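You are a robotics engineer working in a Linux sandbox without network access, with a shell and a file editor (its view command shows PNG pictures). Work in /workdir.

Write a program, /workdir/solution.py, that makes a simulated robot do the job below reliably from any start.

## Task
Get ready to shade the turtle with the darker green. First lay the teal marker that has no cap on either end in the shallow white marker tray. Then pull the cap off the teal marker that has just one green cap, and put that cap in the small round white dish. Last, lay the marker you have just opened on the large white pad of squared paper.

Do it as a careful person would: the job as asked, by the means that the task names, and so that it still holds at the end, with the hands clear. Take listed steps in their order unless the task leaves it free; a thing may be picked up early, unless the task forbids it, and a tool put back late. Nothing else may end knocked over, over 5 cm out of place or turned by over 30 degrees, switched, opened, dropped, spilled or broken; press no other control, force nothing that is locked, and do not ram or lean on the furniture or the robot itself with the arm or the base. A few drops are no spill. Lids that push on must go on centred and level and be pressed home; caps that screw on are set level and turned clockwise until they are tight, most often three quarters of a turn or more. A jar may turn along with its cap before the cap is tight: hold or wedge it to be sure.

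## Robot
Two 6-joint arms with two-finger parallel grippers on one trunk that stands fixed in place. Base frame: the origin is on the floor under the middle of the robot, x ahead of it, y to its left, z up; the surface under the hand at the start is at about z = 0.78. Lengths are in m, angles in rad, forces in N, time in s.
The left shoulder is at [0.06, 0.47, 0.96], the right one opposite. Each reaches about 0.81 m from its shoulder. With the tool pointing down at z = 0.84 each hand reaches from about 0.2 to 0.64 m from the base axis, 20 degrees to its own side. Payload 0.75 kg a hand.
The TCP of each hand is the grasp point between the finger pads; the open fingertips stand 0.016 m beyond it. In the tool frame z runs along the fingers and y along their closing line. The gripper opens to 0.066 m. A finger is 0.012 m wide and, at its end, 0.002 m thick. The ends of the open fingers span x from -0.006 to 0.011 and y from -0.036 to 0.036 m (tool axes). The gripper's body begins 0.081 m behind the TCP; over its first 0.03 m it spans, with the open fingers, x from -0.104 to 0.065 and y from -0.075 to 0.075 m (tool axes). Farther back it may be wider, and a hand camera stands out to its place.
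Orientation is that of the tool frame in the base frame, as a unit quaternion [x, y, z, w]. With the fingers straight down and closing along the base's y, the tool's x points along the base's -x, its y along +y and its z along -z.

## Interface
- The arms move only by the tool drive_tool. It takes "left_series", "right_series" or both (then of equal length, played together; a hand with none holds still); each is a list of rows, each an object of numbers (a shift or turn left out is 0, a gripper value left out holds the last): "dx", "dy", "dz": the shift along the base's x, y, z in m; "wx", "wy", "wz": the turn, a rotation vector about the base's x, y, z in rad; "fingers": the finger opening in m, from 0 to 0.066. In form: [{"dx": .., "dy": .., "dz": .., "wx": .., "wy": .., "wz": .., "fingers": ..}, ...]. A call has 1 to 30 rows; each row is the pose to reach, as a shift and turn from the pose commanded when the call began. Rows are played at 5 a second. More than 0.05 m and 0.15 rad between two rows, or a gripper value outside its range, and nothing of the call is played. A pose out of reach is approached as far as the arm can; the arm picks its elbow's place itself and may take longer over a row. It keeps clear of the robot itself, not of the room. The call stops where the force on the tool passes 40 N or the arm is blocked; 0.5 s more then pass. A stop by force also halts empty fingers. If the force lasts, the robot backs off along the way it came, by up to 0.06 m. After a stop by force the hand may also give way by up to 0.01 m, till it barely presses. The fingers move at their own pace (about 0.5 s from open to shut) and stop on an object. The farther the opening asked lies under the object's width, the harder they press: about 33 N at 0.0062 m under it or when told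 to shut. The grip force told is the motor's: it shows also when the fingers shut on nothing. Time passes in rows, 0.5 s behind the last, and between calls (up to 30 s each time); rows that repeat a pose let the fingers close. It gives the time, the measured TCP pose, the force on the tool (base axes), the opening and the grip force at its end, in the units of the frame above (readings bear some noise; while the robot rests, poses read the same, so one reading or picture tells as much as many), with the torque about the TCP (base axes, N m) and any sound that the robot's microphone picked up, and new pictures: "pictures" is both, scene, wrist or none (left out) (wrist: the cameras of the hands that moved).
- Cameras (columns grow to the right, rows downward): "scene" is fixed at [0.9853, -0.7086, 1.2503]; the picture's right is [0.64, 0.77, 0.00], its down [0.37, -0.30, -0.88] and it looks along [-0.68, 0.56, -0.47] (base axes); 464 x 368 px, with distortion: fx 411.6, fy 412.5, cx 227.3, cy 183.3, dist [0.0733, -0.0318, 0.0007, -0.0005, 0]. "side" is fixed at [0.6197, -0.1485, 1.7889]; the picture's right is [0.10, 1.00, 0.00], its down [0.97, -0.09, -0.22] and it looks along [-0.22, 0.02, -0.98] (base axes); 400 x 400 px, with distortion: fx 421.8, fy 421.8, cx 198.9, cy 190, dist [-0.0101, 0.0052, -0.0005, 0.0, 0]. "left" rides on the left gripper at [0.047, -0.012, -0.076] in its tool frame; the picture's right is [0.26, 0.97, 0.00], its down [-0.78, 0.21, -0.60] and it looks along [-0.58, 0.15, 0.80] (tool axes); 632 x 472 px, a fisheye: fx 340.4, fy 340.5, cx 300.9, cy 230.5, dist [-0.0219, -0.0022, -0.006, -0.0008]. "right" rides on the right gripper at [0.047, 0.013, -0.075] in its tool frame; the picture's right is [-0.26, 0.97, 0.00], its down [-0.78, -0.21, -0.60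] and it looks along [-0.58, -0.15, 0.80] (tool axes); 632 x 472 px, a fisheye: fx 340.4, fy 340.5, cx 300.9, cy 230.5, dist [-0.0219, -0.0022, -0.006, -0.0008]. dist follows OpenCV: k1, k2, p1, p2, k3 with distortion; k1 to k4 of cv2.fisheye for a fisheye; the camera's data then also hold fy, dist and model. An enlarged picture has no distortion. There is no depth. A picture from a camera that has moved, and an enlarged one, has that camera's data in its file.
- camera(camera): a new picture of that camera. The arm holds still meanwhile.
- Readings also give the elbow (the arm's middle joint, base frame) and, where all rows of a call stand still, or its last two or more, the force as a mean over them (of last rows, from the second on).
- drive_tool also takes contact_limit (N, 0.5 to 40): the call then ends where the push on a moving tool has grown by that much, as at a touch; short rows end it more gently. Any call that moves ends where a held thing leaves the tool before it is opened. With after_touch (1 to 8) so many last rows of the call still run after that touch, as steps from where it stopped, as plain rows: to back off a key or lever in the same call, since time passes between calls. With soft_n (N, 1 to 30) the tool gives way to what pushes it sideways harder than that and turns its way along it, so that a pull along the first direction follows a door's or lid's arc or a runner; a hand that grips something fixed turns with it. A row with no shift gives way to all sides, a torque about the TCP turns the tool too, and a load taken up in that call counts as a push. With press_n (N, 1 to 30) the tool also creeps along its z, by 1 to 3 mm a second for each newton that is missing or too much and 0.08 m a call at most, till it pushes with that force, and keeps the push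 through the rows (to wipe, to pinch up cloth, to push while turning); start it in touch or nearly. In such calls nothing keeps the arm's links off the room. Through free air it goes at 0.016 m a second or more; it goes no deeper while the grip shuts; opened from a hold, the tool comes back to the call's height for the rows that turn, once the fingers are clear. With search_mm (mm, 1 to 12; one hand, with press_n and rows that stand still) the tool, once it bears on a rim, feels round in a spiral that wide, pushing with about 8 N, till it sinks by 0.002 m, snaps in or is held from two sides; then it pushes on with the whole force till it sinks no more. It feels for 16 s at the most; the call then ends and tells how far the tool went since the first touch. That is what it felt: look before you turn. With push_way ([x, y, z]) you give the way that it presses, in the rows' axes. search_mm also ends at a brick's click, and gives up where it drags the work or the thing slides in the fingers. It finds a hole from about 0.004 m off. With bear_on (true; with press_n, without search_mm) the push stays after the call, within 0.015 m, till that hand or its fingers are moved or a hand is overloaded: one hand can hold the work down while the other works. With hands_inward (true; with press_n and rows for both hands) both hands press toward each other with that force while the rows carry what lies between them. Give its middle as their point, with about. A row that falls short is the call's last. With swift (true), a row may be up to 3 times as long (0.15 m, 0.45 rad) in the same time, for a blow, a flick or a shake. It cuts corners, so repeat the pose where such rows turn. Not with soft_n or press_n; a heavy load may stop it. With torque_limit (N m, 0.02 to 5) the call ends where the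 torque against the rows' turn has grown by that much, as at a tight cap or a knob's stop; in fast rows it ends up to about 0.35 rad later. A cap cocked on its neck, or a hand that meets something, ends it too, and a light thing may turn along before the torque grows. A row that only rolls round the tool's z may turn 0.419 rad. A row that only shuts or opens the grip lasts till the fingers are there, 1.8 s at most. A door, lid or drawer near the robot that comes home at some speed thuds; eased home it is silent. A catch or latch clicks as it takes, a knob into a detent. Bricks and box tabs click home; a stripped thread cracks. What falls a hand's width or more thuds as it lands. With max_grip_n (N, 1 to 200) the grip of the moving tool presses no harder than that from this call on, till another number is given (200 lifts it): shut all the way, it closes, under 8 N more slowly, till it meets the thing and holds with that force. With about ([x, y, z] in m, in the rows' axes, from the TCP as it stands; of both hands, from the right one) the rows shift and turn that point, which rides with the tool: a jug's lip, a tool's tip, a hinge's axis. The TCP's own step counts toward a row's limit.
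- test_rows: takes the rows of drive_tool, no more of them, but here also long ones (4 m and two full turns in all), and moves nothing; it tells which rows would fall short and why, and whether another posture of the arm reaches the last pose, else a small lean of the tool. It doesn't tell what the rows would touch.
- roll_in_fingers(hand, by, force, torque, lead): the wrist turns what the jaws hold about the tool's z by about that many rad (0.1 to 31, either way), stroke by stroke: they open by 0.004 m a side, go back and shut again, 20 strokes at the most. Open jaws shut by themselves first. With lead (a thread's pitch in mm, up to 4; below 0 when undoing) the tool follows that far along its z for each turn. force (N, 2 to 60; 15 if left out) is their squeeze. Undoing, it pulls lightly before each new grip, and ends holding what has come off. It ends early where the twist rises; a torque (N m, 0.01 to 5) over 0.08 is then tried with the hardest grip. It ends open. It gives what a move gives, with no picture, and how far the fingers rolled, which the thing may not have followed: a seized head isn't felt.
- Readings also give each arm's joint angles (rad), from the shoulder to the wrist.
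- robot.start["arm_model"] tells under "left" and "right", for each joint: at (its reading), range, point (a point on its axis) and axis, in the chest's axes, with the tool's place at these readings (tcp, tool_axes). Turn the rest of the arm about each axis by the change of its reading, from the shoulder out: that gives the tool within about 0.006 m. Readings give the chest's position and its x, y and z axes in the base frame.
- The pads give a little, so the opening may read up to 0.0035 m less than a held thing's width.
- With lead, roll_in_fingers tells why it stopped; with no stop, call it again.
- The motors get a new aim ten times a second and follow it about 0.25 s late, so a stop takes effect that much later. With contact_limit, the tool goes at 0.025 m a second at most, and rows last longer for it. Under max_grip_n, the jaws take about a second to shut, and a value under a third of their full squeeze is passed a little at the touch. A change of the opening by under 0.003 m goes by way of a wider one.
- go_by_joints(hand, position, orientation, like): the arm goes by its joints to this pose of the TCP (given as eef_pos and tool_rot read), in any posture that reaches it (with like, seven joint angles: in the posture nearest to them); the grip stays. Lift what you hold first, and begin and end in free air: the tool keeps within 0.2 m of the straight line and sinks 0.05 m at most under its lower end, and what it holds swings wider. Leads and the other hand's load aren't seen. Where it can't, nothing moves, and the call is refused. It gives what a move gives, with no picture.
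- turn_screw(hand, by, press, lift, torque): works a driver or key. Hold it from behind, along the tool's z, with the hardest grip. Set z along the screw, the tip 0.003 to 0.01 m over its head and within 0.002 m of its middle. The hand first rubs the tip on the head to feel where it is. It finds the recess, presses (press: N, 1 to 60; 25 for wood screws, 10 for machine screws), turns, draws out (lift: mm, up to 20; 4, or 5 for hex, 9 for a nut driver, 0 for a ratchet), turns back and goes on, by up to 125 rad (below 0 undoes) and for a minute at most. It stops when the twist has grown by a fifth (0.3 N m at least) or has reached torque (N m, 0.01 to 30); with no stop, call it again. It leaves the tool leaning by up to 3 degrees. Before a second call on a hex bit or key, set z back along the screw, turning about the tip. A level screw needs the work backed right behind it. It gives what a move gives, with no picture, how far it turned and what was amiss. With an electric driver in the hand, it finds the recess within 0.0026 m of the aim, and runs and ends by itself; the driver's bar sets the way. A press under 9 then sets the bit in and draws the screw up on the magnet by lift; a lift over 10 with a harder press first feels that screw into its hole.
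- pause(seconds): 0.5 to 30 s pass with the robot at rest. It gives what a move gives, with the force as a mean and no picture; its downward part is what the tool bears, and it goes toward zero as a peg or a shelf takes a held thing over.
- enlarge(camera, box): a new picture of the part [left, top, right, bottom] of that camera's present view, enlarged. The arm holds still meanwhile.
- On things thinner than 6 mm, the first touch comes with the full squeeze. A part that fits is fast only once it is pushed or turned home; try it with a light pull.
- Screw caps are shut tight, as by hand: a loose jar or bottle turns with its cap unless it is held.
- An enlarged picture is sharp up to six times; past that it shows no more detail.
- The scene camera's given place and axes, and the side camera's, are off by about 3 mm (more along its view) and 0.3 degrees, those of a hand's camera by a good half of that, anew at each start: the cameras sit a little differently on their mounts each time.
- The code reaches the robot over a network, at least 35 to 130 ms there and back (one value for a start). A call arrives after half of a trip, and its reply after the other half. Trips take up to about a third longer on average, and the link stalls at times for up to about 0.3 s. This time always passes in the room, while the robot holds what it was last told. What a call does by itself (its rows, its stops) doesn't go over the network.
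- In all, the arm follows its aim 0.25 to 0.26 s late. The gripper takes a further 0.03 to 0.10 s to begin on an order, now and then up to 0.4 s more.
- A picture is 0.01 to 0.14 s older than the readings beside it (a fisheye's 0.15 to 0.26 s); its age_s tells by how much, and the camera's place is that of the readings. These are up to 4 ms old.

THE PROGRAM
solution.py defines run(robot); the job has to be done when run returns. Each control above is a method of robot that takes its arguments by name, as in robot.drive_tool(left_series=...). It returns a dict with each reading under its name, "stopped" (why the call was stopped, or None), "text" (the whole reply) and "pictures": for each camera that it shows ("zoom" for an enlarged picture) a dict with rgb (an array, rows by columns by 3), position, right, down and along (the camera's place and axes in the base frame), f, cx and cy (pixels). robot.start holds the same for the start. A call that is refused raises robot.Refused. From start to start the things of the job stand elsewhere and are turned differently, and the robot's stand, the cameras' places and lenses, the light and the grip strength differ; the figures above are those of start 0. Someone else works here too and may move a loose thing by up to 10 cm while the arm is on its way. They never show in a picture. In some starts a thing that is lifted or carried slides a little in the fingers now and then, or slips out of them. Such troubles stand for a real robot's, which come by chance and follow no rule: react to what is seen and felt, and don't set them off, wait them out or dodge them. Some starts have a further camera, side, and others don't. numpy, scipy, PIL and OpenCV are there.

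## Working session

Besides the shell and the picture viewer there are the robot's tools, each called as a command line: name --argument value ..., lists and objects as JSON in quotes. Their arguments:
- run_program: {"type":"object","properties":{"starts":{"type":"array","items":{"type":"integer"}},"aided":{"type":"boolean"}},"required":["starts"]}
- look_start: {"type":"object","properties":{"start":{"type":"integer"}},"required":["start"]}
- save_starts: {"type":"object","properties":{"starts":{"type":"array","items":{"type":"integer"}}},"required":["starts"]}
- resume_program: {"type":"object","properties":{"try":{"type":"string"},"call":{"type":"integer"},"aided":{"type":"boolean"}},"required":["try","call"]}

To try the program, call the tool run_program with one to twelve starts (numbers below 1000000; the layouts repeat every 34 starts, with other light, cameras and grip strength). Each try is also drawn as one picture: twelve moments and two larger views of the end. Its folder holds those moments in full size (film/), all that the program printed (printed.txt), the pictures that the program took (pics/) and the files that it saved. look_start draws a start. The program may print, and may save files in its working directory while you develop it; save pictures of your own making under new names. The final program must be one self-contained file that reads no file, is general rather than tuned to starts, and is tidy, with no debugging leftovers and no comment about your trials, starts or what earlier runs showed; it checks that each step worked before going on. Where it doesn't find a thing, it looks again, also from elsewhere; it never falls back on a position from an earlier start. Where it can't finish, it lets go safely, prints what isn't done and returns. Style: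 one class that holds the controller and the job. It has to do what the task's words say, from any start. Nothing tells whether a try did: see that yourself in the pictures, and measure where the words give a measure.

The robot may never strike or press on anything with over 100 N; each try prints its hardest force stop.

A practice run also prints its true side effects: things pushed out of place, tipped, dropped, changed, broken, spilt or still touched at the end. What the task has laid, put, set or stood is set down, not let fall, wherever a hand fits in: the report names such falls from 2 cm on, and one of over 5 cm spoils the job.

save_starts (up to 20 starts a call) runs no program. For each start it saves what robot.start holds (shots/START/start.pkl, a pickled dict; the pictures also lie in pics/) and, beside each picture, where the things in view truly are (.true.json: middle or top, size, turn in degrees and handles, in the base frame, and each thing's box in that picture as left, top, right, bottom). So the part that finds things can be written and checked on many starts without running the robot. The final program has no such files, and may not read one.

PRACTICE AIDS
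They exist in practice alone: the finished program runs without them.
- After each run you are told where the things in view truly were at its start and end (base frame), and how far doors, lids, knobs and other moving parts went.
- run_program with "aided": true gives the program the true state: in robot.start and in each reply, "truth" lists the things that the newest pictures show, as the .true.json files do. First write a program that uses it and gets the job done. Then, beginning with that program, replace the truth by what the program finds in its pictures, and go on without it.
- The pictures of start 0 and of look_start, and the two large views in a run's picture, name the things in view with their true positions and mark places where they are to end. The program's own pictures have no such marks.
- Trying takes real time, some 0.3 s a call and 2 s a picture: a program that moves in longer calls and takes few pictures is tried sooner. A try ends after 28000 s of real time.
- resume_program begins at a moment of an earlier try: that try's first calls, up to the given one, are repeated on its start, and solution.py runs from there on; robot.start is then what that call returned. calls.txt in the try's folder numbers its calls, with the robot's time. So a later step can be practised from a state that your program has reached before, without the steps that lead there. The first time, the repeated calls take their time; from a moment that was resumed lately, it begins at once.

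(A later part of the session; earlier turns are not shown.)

```bash
cd /workdir; mkdir -p dev; cat > dev/common.py <<'E'
import pickle, json, glob, numpy as np, cv2
def load(i):
    s=pickle.load(open(f'/workdir/shots/{i}/start.pkl','rb'))
    th={}
    for f in glob.glob(f'/workdir/shots/{i}/pics/*.true.json'):
        for t in json.load(open(f))['things']:
            if 'centre' in t: th[t['name']]=t
    return s,th
def save(name,rgb): cv2.imwrite(name,cv2.cvtColor(np.ascontiguousarray(rgb),cv2.COLOR_RGB2BGR))
def tile(ims,cols):
    h=max(i.shape[0] for i in ims); w=max(i.shape[1] for i in ims)
    rows=(len(ims)+cols-1)//cols
    o=np.zeros((rows*h,cols*w,3),np.uint8)
    for k,i in enumerate(ims): o[k//cols*h:k//cols*h+i.shape[0],k%cols*w:k%cols*w+i.shape[1]]=i
    return o
def label(im,t):
    im=np.ascontiguousarray(im).copy(); cv2.putText(im,str(t),(4,16),0,0.55,(0,0,0),3); cv2.putText(im,str(t),(4,16),0,0.55,(255,255,0),1); return im
E
cd dev; python3 - <<'E'
from common import *
main=['light green marker','dark green marker','dark green brush tip cap','marker tray','bead dish','grid paper pad']
for i in range(40):
    s,th=load(i)
    print(i,'L',s['left_eef_pos'],'R',s['right_eef_pos'],'S',s['pictures']['scene']['position'],len(s['pictures']))
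    print('    ',' | '.join(f"{n.split()[0][0]+n.split()[-1][0]} "+(f"{th[n]['centre'][0]:.3f},{th[n]['centre'][1]:.3f},{th[n]['foot_top_z'][0]:.3f},{th[n]['yaw']:.0f}" if n in th else '-') for n in main))
    o=[(n,th[n]['centre'][:2]) for n in th if n not in main and 'cap' not in n and 'marker' not in n]
    if o: print('      ',o)
ims=[label(load(i)[0]['pictures']['side']['rgb'],i) for i in range(40) if 'side' in load(i)[0]['pictures']]
save('side_a.png',tile(ims[:12],4)); save('side_b.png',tile(ims[12:24],4)); save('side_c.png',tile(ims[24:36],4))
ims=[label(load(i)[0]['pictures']['scene']['rgb'],i) for i in range(40)]
save('scene_a.png',tile(ims[:12],4)); save('scene_b.png',tile(ims[12:24],4)); save('scene_c.png',tile(ims[24:36],4))
E
```

```text
0 L [0.2807, 0.0718, 1.0605] R [0.2983, -0.191, 1.1145] S [ 0.9853 -0.7086  1.2503] 4
     lm 0.370,-0.135,0.780,0 | dm 0.450,-0.015,0.780,0 | dc 0.450,0.032,0.780,0 | mt 0.380,-0.370,0.780,90 | bd 0.317,0.202,0.780,-168 | gp 0.644,-0.244,0.780,1
1 L [0.3538, 0.0113, 0.9962] R [0.3871, -0.3749, 1.1092] S [ 0.026  -1.2326  1.3783] 4
     lm 0.370,-0.185,0.780,0 | dm 0.450,-0.065,0.780,0 | dc 0.450,-0.018,0.780,0 | mt 0.380,-0.420,0.780,90 | bd 0.427,0.138,0.780,90 | gp 0.607,-0.286,0.780,19
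2 L [0.3959, 0.4696, 1.0362] R [0.3242, -0.4094, 1.1199] S [0.9579 0.7333 1.1404] 4
     lm 0.320,-0.235,0.780,0 | dm 0.400,-0.115,0.780,0 | dc 0.400,-0.068,0.780,0 | mt 0.330,-0.470,0.780,90 | bd - | gp 0.533,-0.290,0.780,-92
       [('spray button', [0.53, 0.325]), ('gift box lid', [0.525, 0.49]), ('gift box', [0.525, 0.49]), ('stamp cleaner spray', [0.53, 0.325])]
3 L [0.3541, 0.0069, 0.9971] R [0.3583, -0.3619, 1.0835] S [ 1.0095 -0.722   1.2575] 4
     lm 0.370,-0.185,0.780,0 | dm 0.450,-0.065,0.780,0 | dc 0.450,-0.018,0.780,0 | mt 0.380,-0.420,0.780,90 | bd 0.299,0.025,0.780,-101 | gp 0.612,-0.310,0.780,-97
4 L [0.2878, 0.0364, 1.0602] R [0.3762, -0.3602, 1.0406] S [0.7793 0.497  1.129 ] 4
     lm 0.370,-0.185,0.780,0 | dm 0.450,-0.065,0.780,0 | dc 0.450,-0.018,0.780,0 | mt 0.380,-0.420,0.780,90 | bd - | gp 0.608,-0.192,0.780,68
5 L [0.3521, 0.0326, 0.9975] R [0.321, -0.2682, 1.104] S [ 0.8412 -0.7901  1.2378] 4
     lm 0.320,-0.185,0.780,0 | dm 0.400,-0.065,0.780,0 | dc 0.400,-0.018,0.780,0 | mt 0.330,-0.420,0.780,90 | bd 0.409,0.152,0.780,13 | gp 0.536,-0.260,0.780,-2
       [('stamp scrubber', [0.525, 0.24]), ('turtle card strip', [0.503, -0.265])]
6 L [0.2863, 0.0466, 1.061] R [0.3163, -0.2736, 1.1183] S [ 0.4322 -0.9921  1.107 ] 4
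     lm 0.320,-0.185,0.780,0 | dm 0.400,-0.065,0.780,0 | dc 0.400,-0.018,0.780,0 | mt 0.330,-0.420,0.780,90 | bd 0.365,0.190,0.780,-148 | gp 0.553,-0.204,0.780,-107
7 L [0.3543, 0.0009, 0.9971] R [0.2829, -0.2136, 1.12] S [ 0.0655 -0.9198  1.2687] 4
     lm 0.370,-0.185,0.780,0 | dm 0.450,-0.065,0.780,0 | dc 0.450,-0.018,0.780,0 | mt 0.380,-0.420,0.780,90 | bd 0.357,0.190,0.780,97 | gp 0.629,-0.346,0.780,100
       [('stamp scrubber', [0.575, 0.24]), ('thanks stamp', [0.695, 0.135])]
8 L [0.2882, 0.0336, 1.0623] R [0.3388, -0.2884, 1.0784] S [0.6272 0.5793 1.079 ] 4
     lm 0.320,-0.135,0.780,0 | dm 0.400,-0.015,0.780,0 | dc 0.400,0.032,0.780,0 | mt 0.330,-0.370,0.780,90 | bd 0.272,0.043,0.780,-73 | gp 0.548,-0.161,0.780,165
9 L [0.3523, 0.0401, 0.9973] R [0.3816, -0.2838, 1.0894] S [0.7227 0.5899 1.153 ] 4
     lm 0.370,-0.185,0.780,0 | dm 0.450,-0.065,0.780,0 | dc 0.450,-0.018,0.780,0 | mt 0.380,-0.420,0.780,90 | bd 0.328,0.139,0.780,163 | gp 0.607,-0.267,0.780,-67
       [('stamp scrubber', [0.575, 0.24])]
10 L [0.353, 0.0283, 0.9972] R [0.3827, -0.367, 1.0605] S [ 0.1119 -0.9743  1.1625] 4
     lm 0.320,-0.185,0.780,0 | dm 0.400,-0.065,0.780,0 | dc 0.400,-0.018,0.780,0 | mt 0.330,-0.420,0.780,90 | bd 0.259,0.045,0.780,-164 | gp 0.573,-0.290,0.780,-84
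11 L [0.3432, 0.0876, 1.0327] R [0.3485, -0.2309, 1.0377] S [0.258  0.6913 1.1902] 4
     lm 0.320,-0.135,0.780,0 | dm 0.400,-0.015,0.780,0 | dc 0.400,0.032,0.780,0 | mt 0.330,-0.370,0.780,90 | bd 0.256,0.209,0.780,-9 | gp 0.544,-0.136,0.780,92
       [('turtle card strip', [0.551, -0.169])]
12 L [0.3502, 0.0484, 0.9974] R [0.3772, -0.3074, 1.0301] S [ 0.8886 -0.7374  1.2639] 4
     lm 0.320,-0.185,0.780,0 | dm 0.400,-0.065,0.780,0 | dc 0.400,-0.018,0.780,0 | mt 0.330,-0.420,0.780,90 | bd 0.319,0.154,0.780,136 | gp 0.550,-0.161,0.780,-91
13 L [0.2896, -0.0135, 1.0217] R [0.3665, -0.3167, 1.0807] S [0.3934 1.0625 1.1514] 4
     lm 0.320,-0.185,0.780,0 | dm 0.400,-0.065,0.780,0 | dc 0.400,-0.018,0.780,0 | mt 0.330,-0.420,0.780,90 | bd 0.296,0.154,0.780,108 | gp 0.583,-0.330,0.780,115
14 L [0.2885, -0.0287, 0.9962] R [0.3054, -0.4038, 1.0933] S [ 0.8496 -0.8742  1.2085] 4
     lm 0.320,-0.235,0.780,0 | dm 0.400,-0.115,0.780,0 | dc 0.400,-0.068,0.780,0 | mt 0.330,-0.470,0.780,90 | bd 0.333,0.108,0.780,-128 | gp 0.563,-0.313,0.780,-159
15 L [0.3534, 0.0223, 1.0243] R [0.3863, -0.281, 1.0746] S [0.6747 0.9232 1.3966] 4
     lm 0.320,-0.135,0.780,0 | dm 0.400,-0.015,0.780,0 | dc 0.400,0.032,0.780,0 | mt 0.330,-0.370,0.780,90 | bd 0.395,0.155,0.780,14 | gp 0.562,-0.273,0.780,-177
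16 L [0.2893, -0.0132, 0.9962] R [0.4174, -0.378, 1.0621] S [ 0.8493 -0.8764  1.0907] 4
     lm 0.320,-0.185,0.780,0 | dm 0.400,-0.065,0.780,0 | dc 0.400,-0.018,0.780,0 | mt 0.330,-0.420,0.780,90 | bd 0.253,0.008,0.780,72 | gp 0.550,-0.198,0.780,7
17 L [0.3535, 0.0131, 0.9975] R [0.4036, -0.373, 1.0307] S [0.7497 0.4491 1.2103] 4
     lm 0.320,-0.235,0.780,0 | dm 0.400,-0.115,0.780,0 | dc 0.400,-0.068,0.780,0 | mt 0.330,-0.470,0.780,90 | bd 0.411,0.079,0.780,-80 | gp 0.564,-0.274,0.780,-4
       [('turtle card strip', [0.531, -0.278])]
18 L [0.3502, 0.0517, 0.9979] R [0.3084, -0.2827, 1.0853] S [ 0.5371 -1.0012  1.1087] 4
     lm 0.370,-0.185,0.780,0 | dm 0.450,-0.065,0.780,0 | dc 0.450,-0.018,0.780,0 | mt 0.380,-0.420,0.780,90 | bd 0.310,0.102,0.780,80 | gp 0.607,-0.163,0.780,86
       [('stamp scrubber', [0.575, 0.24])]
19 L [0.3428, 0.0904, 1.0332] R [0.3283, -0.26, 1.1124] S [ 0.8288 -0.7603  1.2831] 4
     lm 0.320,-0.135,0.780,0 | dm 0.400,-0.015,0.780,0 | dc 0.400,0.032,0.780,0 | mt 0.330,-0.370,0.780,90 | bd 0.256,0.171,0.780,-88 | gp 0.553,-0.142,0.780,-101
       [('stamp scrubber', [0.525, 0.29])]
20 L [0.2887, 0.0278, 1.0656] R [0.3212, -0.2689, 1.1297] S [0.6767 0.6092 1.2095] 4
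     lm 0.320,-0.185,0.780,0 | dm 0.400,-0.065,0.780,0 | dc 0.400,-0.018,0.780,0 | mt 0.330,-0.420,0.780,90 | bd 0.279,0.171,0.780,120 | gp 0.549,-0.283,0.780,-7
       [('turtle card strip', [0.516, -0.285])]
21 L [0.3541, 0.0056, 0.9965] R [0.4383, -0.3177, 1.0284] S [ 0.3928 -0.9377  1.264 ] 4
     lm 0.320,-0.185,0.780,0 | dm 0.400,-0.065,0.780,0 | dc 0.400,-0.018,0.780,0 | mt 0.330,-0.420,0.780,90 | bd 0.398,0.164,0.780,25 | gp 0.582,-0.219,0.780,93
       [('turtle card strip', [0.59, -0.251])]
22 L [0.2905, 0.0029, 1.0452] R [0.3179, -0.3237, 1.0276] S [0.4933 0.9176 1.3927] 4
     lm 0.320,-0.185,0.780,0 | dm 0.400,-0.065,0.780,0 | dc 0.400,-0.018,0.780,0 | mt 0.330,-0.420,0.780,90 | bd 0.330,0.114,0.780,134 | gp 0.565,-0.300,0.780,169
23 L [0.29, -0.0016, 1.0402] R [0.3602, -0.3634, 1.0416] S [ 0.6843 -0.9349  1.21  ] 4
     lm 0.370,-0.185,0.780,0 | dm 0.450,-0.065,0.780,0 | dc 0.450,-0.018,0.780,0 | mt 0.380,-0.420,0.780,90 | bd - | gp 0.625,-0.293,0.780,-88
24 L [0.2894, -0.015, 1.0222] R [0.4067, -0.4267, 1.0331] S [0.4602 0.5587 1.1686] 4
     lm 0.320,-0.235,0.780,0 | dm 0.400,-0.115,0.780,0 | dc 0.400,-0.068,0.780,0 | mt 0.330,-0.470,0.780,90 | bd 0.299,0.077,0.780,105 | gp 0.541,-0.197,0.780,90
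25 L [0.2891, -0.0135, 0.9963] R [0.399, -0.404, 1.0825] S [ 0.6885 -1.0351  1.0734] 4
     lm 0.320,-0.235,0.780,0 | dm 0.400,-0.115,0.780,0 | dc 0.400,-0.068,0.780,0 | mt 0.330,-0.470,0.780,90 | bd 0.309,0.020,0.780,-31 | gp 0.584,-0.358,0.780,173
26 L [0.29, -0.0045, 0.9968] R [0.3063, -0.286, 1.1149] S [0.9312 0.6846 1.4056] 4
     lm 0.320,-0.185,0.780,0 | dm 0.400,-0.065,0.780,0 | dc 0.400,-0.018,0.780,0 | mt 0.330,-0.420,0.780,90 | bd 0.320,0.064,0.780,10 | gp 0.544,-0.174,0.780,-175
       [('turtle card strip', [0.576, -0.165])]
27 L [0.3543, 0.0038, 0.9961] R [0.3525, -0.3269, 1.0538] S [ 0.9131 -0.7959  1.2163] 4
     lm 0.320,-0.185,0.780,0 | dm 0.400,-0.065,0.780,0 | dc 0.400,-0.018,0.780,0 | mt 0.330,-0.420,0.780,90 | bd 0.250,-0.007,0.780,3 | gp 0.563,-0.278,0.780,168
28 L [0.3531, 0.0247, 0.9972] R [0.3458, -0.2948, 1.0234] S [0.9214 0.3793 1.1463] 4
     lm 0.320,-0.185,0.780,0 | dm 0.400,-0.065,0.780,0 | dc 0.400,-0.018,0.780,0 | mt 0.330,-0.420,0.780,90 | bd 0.291,0.014,0.780,-125 | gp 0.556,-0.262,0.780,-22
       [('turtle card strip', [0.523, -0.255])]
29 L [0.2884, 0.0272, 1.0378] R [0.3829, -0.4187, 1.0535] S [0.2987 0.5786 1.2055] 4
     lm 0.370,-0.235,0.780,0 | dm 0.450,-0.115,0.780,0 | dc 0.450,-0.068,0.780,0 | mt 0.380,-0.470,0.780,90 | bd 0.339,0.105,0.780,156 | gp 0.617,-0.278,0.780,-91
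30 L [0.2902, -0.0071, 0.9973] R [0.3883, -0.4217, 1.0931] S [0.5176 0.5611 1.2317] 4
     lm 0.320,-0.185,0.780,0 | dm 0.400,-0.065,0.780,0 | dc 0.400,-0.018,0.780,0 | mt 0.330,-0.420,0.780,90 | bd 0.286,0.005,0.780,-107 | gp 0.552,-0.321,0.780,164
31 L [0.2899, 0.0043, 1.0551] R [0.314, -0.277, 1.0943] S [ 0.9434 -0.713   1.2291] 4
     lm 0.320,-0.185,0.780,0 | dm 0.400,-0.065,0.780,0 | dc 0.400,-0.018,0.780,0 | mt 0.330,-0.420,0.780,90 | bd 0.354,0.148,0.780,-113 | gp 0.556,-0.210,0.780,-160
32 L [0.3525, 0.0366, 0.9975] R [0.2801, -0.2165, 1.124] S [ 0.888  -0.7843  1.2581] 4
     lm 0.370,-0.135,0.780,0 | dm 0.450,-0.015,0.780,0 | dc 0.450,0.032,0.780,0 | mt 0.380,-0.370,0.780,90 | bd 0.305,0.190,0.780,39 | gp 0.612,-0.227,0.780,-167
       [('stamp scrubber', [0.575, 0.29])]
33 L [0.3366, 0.1109, 1.0348] R [0.3155, -0.1603, 1.0378] S [ 0.6353 -0.8295  1.2072] 4
     lm 0.320,-0.085,0.780,0 | dm 0.400,0.035,0.780,0 | dc 0.400,0.082,0.780,0 | mt 0.330,-0.320,0.780,90 | bd 0.466,0.202,0.780,4 | gp 0.561,-0.121,0.780,-19
       [('turtle card strip', [0.528, -0.116])]
34 L [0.2802, 0.0735, 1.0579] R [0.3917, -0.2979, 1.0879] S [ 0.8696 -0.794   1.2384] 4
     lm 0.370,-0.135,0.780,0 | dm 0.450,-0.015,0.780,0 | dc 0.450,0.032,0.780,0 | mt 0.380,-0.370,0.780,90 | bd 0.317,0.202,0.780,-169 | gp 0.644,-0.244,0.780,1
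35 L [0.3505, 0.0473, 0.9972] R [0.3344, -0.2516, 1.0934] S [ 0.5949 -1.0043  1.09  ] 4
     lm 0.370,-0.185,0.780,0 | dm 0.450,-0.065,0.780,0 | dc 0.450,-0.018,0.780,0 | mt 0.380,-0.420,0.780,90 | bd 0.427,0.138,0.780,90 | gp 0.607,-0.286,0.780,19
       [('stamp scrubber', [0.575, 0.24])]
36 L [0.2894, -0.0139, 0.9963] R [0.3507, -0.4247, 1.1256] S [0.3991 0.5284 1.181 ] 4
     lm 0.320,-0.235,0.780,0 | dm 0.400,-0.115,0.780,0 | dc 0.400,-0.068,0.780,0 | mt 0.330,-0.470,0.780,90 | bd 0.257,0.011,0.780,-6 | gp 0.533,-0.290,0.780,-92
37 L [0.2906, 0.0071, 1.0537] R [0.3993, -0.3426, 1.0637] S [0.3595 0.5797 1.1382] 4
     lm 0.370,-0.185,0.780,0 | dm 0.450,-0.065,0.780,0 | dc 0.450,-0.018,0.780,0 | mt 0.380,-0.420,0.780,90 | bd 0.299,0.025,0.780,-101 | gp 0.612,-0.310,0.780,-97
38 L [0.3535, 0.0306, 1.0202] R [0.4265, -0.3429, 1.0624] S [ 1.0014 -0.7205  1.1731] 4
     lm 0.370,-0.185,0.780,0 | dm 0.450,-0.065,0.780,0 | dc 0.450,-0.018,0.780,0 | mt 0.380,-0.420,0.780,90 | bd 0.404,0.088,0.780,81 | gp 0.608,-0.192,0.780,68
39 L [0.3531, 0.014, 0.9967] R [0.2898, -0.302, 1.1255] S [ 0.0291 -0.9378  1.0745] 4
     lm 0.320,-0.185,0.780,0 | dm 0.400,-0.065,0.780,0 | dc 0.400,-0.018,0.780,0 | mt 0.330,-0.420,0.780,90 | bd 0.409,0.152,0.780,13 | gp 0.536,-0.260,0.780,-2
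       [('stamp scrubber', [0.525, 0.24])]
```

View /workdir/dev/side_a.png

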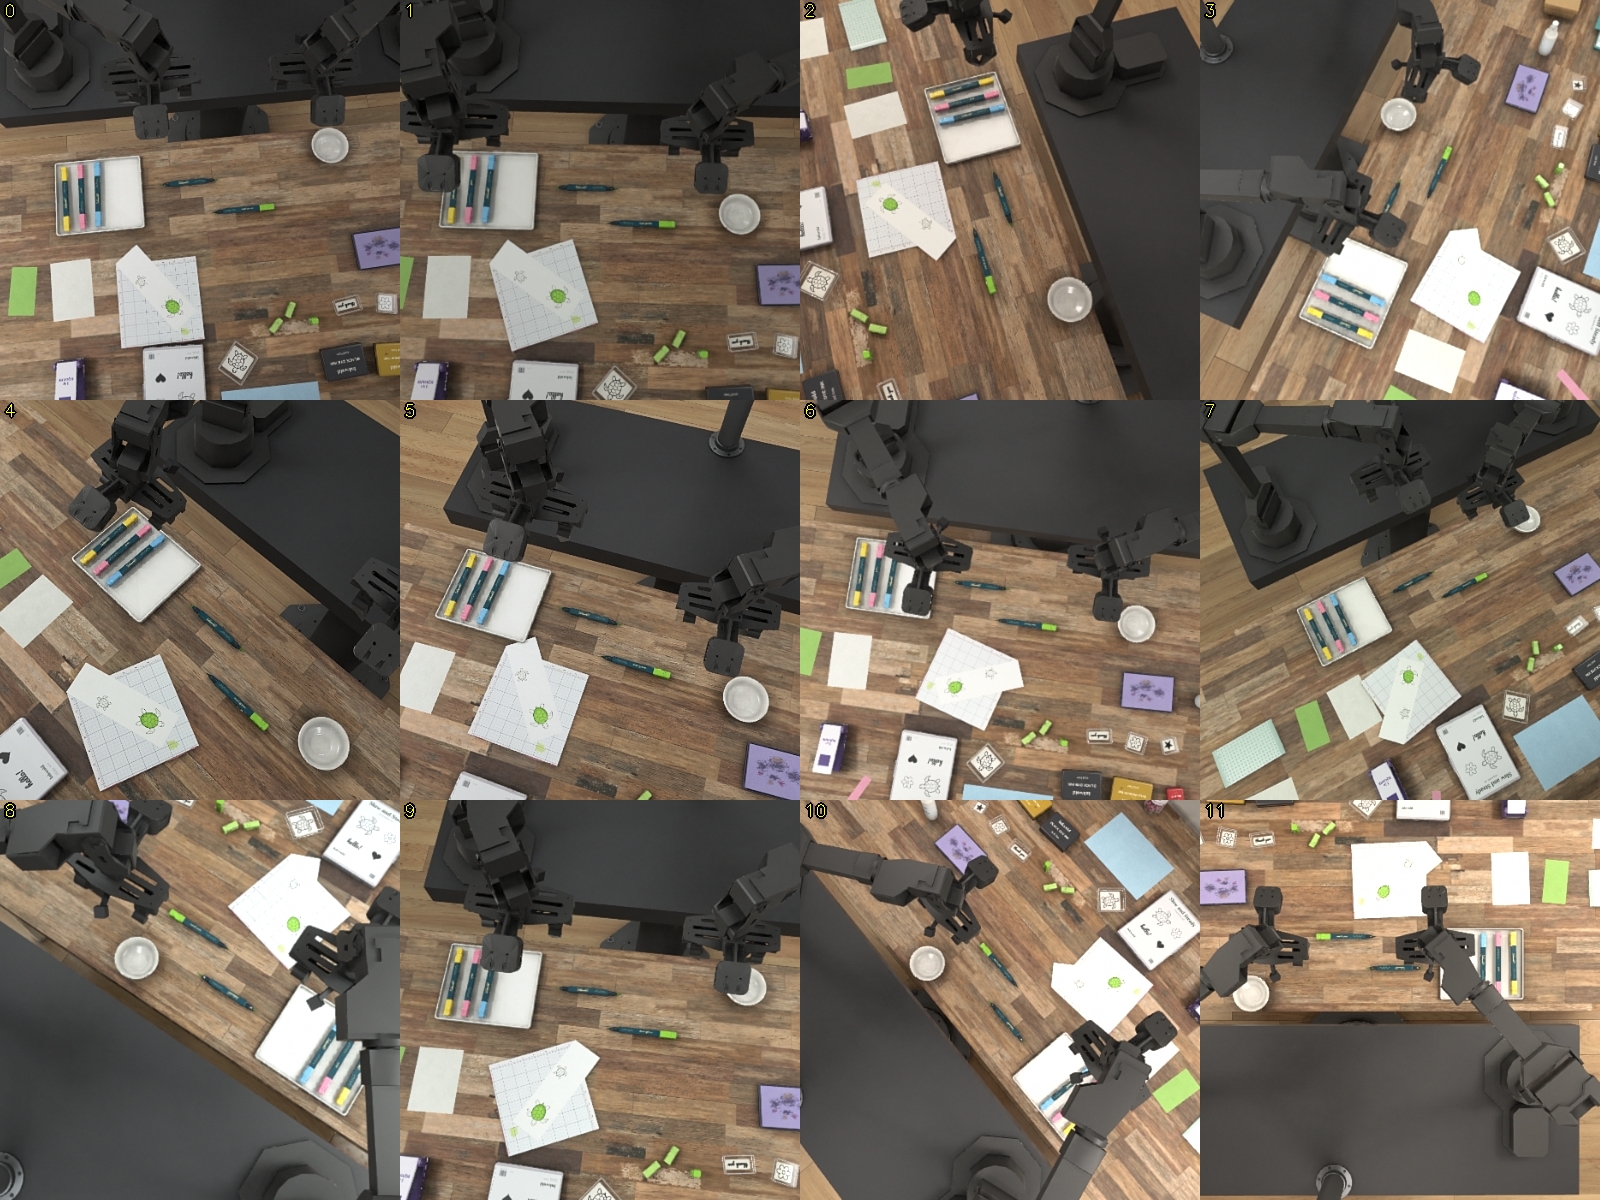

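View /workdir/dev/scene_a.png

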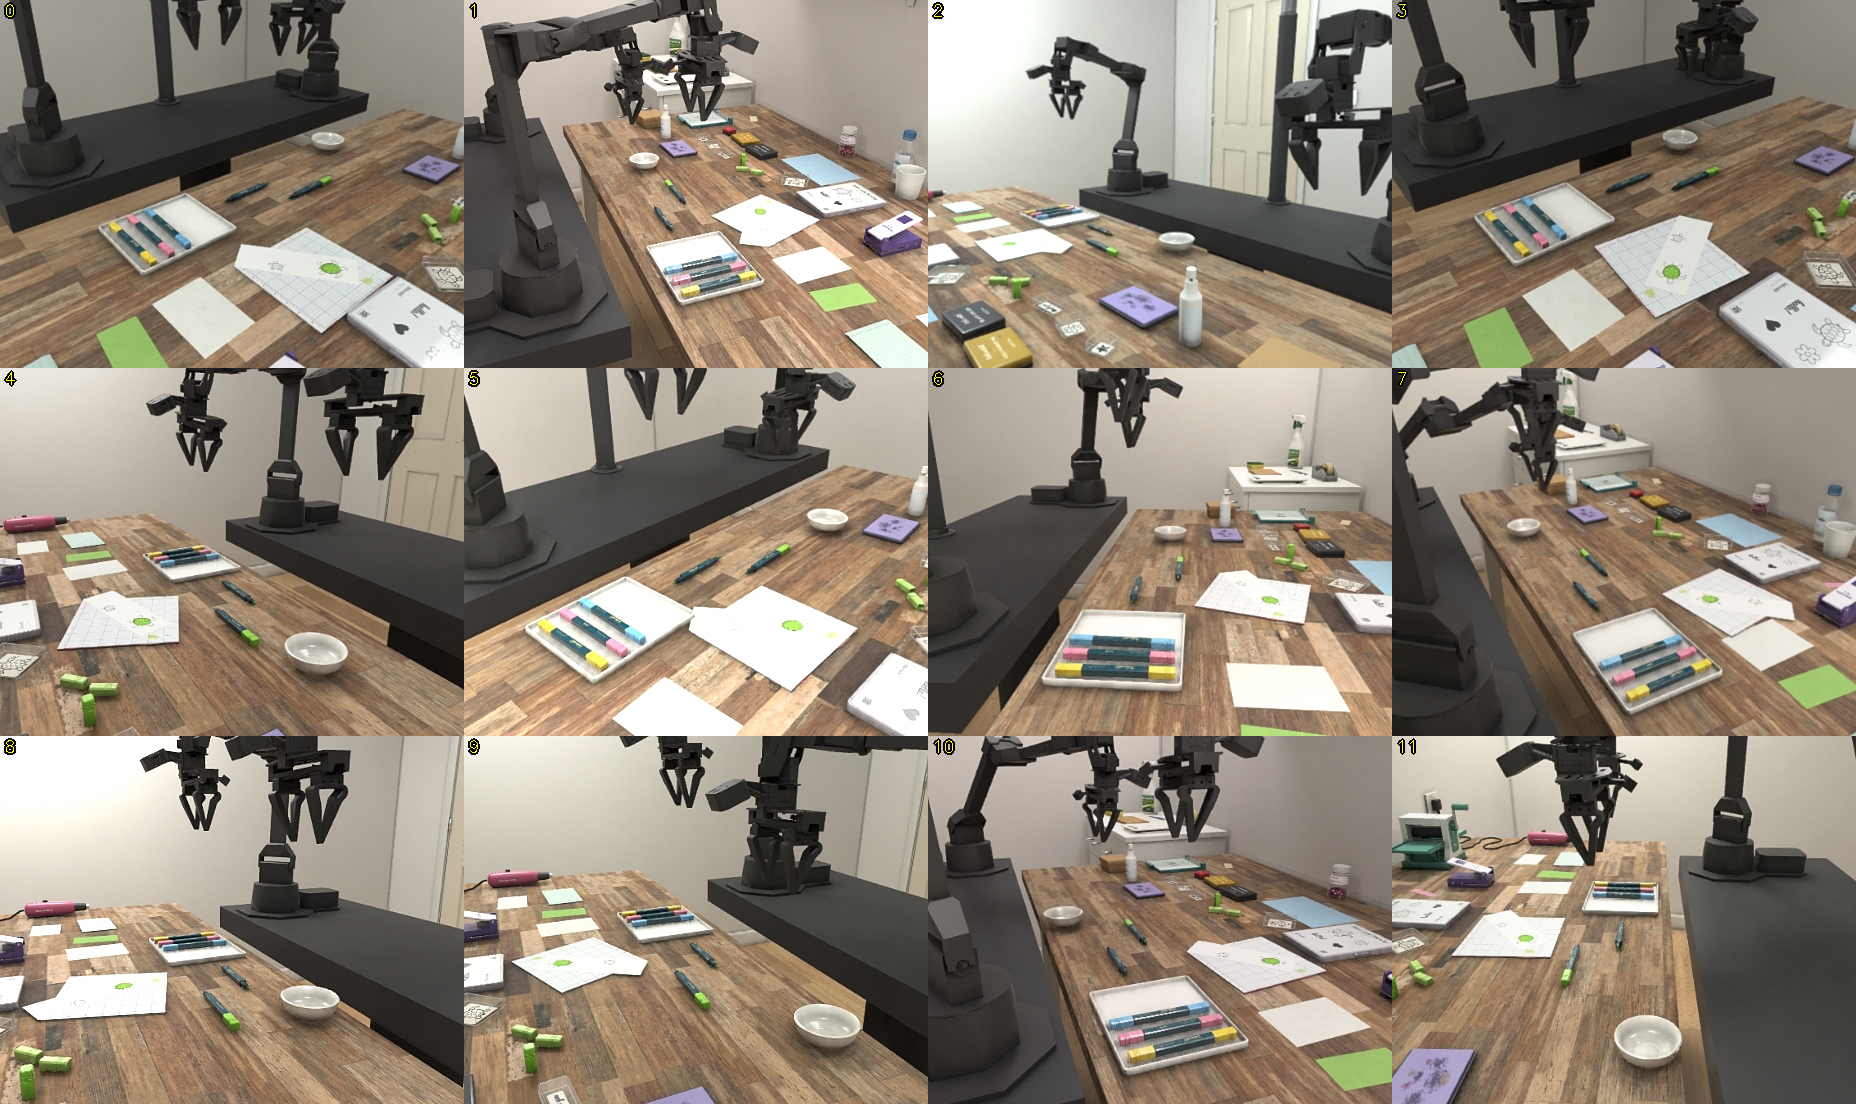

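```bash
cd /workdir/dev; python3 - <<'E'
from common import *
ims=[]
for i in [0,1,2,3,7,8]:
    s,_=load(i)
    ims+= [label(s['pictures'][c]['rgb'],f'{i}{c}') for c in ('right','left')]
save('wrist_a.png',tile(ims[:6],2));save('wrist_b.png',tile(ims[6:],2))
for i in range(0,40,3):
    s,_=load(i)
    print(i,[(c,p['rgb'].shape[:2],p['f'],p['cx'],p['cy'],p['model'],np.round(p['dist'],3).tolist()) for c,p in s['pictures'].items() if c!='left'], s['chest position'])
E
```

```text
0 [('scene', (368, 464), 411.6, 227.3, 183.3, 'radial', [0.073, -0.032, 0.001, -0.0, 0.0]), ('right', (472, 632), 340.4, 300.9, 230.5, 'fisheye', [-0.022, -0.002, -0.006, -0.001]), ('side', (400, 400), 421.8, 198.9, 190.0, 'radial', [-0.01, 0.005, -0.0, 0.0, 0.0])] [-0.0001, 0.0001, 0.96]
3 [('scene', (368, 464), 426.4, 227.3, 183.3, 'radial', [0.073, -0.032, 0.001, -0.0, 0.0]), ('right', (472, 632), 340.4, 300.9, 230.5, 'fisheye', [-0.022, -0.002, -0.006, -0.001]), ('side', (400, 400), 551.1, 198.9, 190.0, 'radial', [-0.01, 0.005, -0.0, 0.0, 0.0])] [-0.0001, 0.0001, 0.9599]
6 [('scene', (368, 464), 427.0, 227.3, 183.3, 'radial', [0.073, -0.032, 0.001, -0.0, 0.0]), ('right', (472, 632), 340.4, 300.9, 230.5, 'fisheye', [-0.022, -0.002, -0.006, -0.001]), ('side', (400, 400), 551.1, 198.9, 190.0, 'radial', [-0.01, 0.005, -0.0, 0.0, 0.0])] [-0.0, 0.0001, 0.9601]
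9 [('scene', (368, 464), 460.4, 227.3, 183.3, 'radial', [0.073, -0.032, 0.001, -0.0, 0.0]), ('right', (472, 632), 340.4, 300.9, 230.5, 'fisheye', [-0.022, -0.002, -0.006, -0.001]), ('side', (400, 400), 454.8, 198.9, 190.0, 'radial', [-0.01, 0.005, -0.0, 0.0, 0.0])] [-0.0001, 0.0, 0.9601]
12 [('scene', (368, 464), 498.0, 227.3, 183.3, 'radial', [0.073, -0.032, 0.001, -0.0, 0.0]), ('right', (472, 632), 340.4, 300.9, 230.5, 'fisheye', [-0.022, -0.002, -0.006, -0.001]), ('side', (400, 400), 485.4, 198.9, 190.0, 'radial', [-0.01, 0.005, -0.0, 0.0, 0.0])] [0.0002, -0.0001, 0.96]
15 [('scene', (368, 464), 499.4, 227.3, 183.3, 'radial', [0.073, -0.032, 0.001, -0.0, 0.0]), ('right', (472, 632), 340.4, 300.9, 230.5, 'fisheye', [-0.022, -0.002, -0.006, -0.001]), ('side', (400, 400), 474.0, 198.9, 190.0, 'radial', [-0.01, 0.005, -0.0, 0.0, 0.0])] [0.0, -0.0, 0.9599]
18 [('scene', (368, 464), 459.8, 227.3, 183.3, 'radial', [0.073, -0.032, 0.001, -0.0, 0.0]), ('right', (472, 632), 340.4, 300.9, 230.5, 'fisheye', [-0.022, -0.002, -0.006, -0.001]), ('side', (400, 400), 551.1, 198.9, 190.0, 'radial', [-0.01, 0.005, -0.0, 0.0, 0.0])] [0.0001, -0.0001, 0.9601]
21 [('scene', (368, 464), 417.0, 227.3, 183.3, 'radial', [0.073, -0.032, 0.001, -0.0, 0.0]), ('right', (472, 632), 340.4, 300.9, 230.5, 'fisheye', [-0.022, -0.002, -0.006, -0.001]), ('side', (400, 400), 490.6, 198.9, 190.0, 'radial', [-0.01, 0.005, -0.0, 0.0, 0.0])] [0.0001, 0.0, 0.9602]
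24 [('scene', (368, 464), 490.9, 227.3, 183.3, 'radial', [0.073, -0.032, 0.001, -0.0, 0.0]), ('right', (472, 632), 340.4, 300.9, 230.5, 'fisheye', [-0.022, -0.002, -0.006, -0.001]), ('side', (400, 400), 502.6, 198.9, 190.0, 'radial', [-0.01, 0.005, -0.0, 0.0, 0.0])] [0.0, -0.0001, 0.9599]
27 [('scene', (368, 464), 450.9, 227.3, 183.3, 'radial', [0.073, -0.032, 0.001, -0.0, 0.0]), ('right', (472, 632), 340.4, 300.9, 230.5, 'fisheye', [-0.022, -0.002, -0.006, -0.001]), ('side', (400, 400), 444.3, 198.9, 190.0, 'radial', [-0.01, 0.005, -0.0, 0.0, 0.0])] [0.0, 0.0, 0.9599]
30 [('scene', (368, 464), 477.2, 227.3, 183.3, 'radial', [0.073, -0.032, 0.001, -0.0, 0.0]), ('right', (472, 632), 340.4, 300.9, 230.5, 'fisheye', [-0.022, -0.002, -0.006, -0.001]), ('side', (400, 400), 371.0, 198.9, 190.0, 'radial', [-0.01, 0.005, -0.0, 0.0, 0.0])] [0.0001, -0.0, 0.9601]
33 [('scene', (368, 464), 428.1, 227.3, 183.3, 'radial', [0.073, -0.032, 0.001, -0.0, 0.0]), ('right', (472, 632), 340.4, 300.9, 230.5, 'fisheye', [-0.022, -0.002, -0.006, -0.001]), ('side', (400, 400), 394.3, 198.9, 190.0, 'radial', [-0.01, 0.005, -0.0, 0.0, 0.0])] [-0.0002, -0.0002, 0.96]
36 [('scene', (368, 464), 499.4, 227.3, 183.3, 'radial', [0.073, -0.032, 0.001, -0.0, 0.0]), ('right', (472, 632), 340.4, 300.9, 230.5, 'fisheye', [-0.022, -0.002, -0.006, -0.001]), ('side', (400, 400), 467.7, 198.9, 190.0, 'radial', [-0.01, 0.005, -0.0, 0.0, 0.0])] [0.0001, -0.0001, 0.9599]
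39 [('scene', (368, 464), 496.8, 227.3, 183.3, 'radial', [0.073, -0.032, 0.001, -0.0, 0.0]), ('right', (472, 632), 340.4, 300.9, 230.5, 'fisheye', [-0.022, -0.002, -0.006, -0.001]), ('side', (400, 400), 445.8, 198.9, 190.0, 'radial', [-0.01, 0.005, -0.0, 0.0, 0.0])] [-0.0, 0.0001, 0.9601]
```

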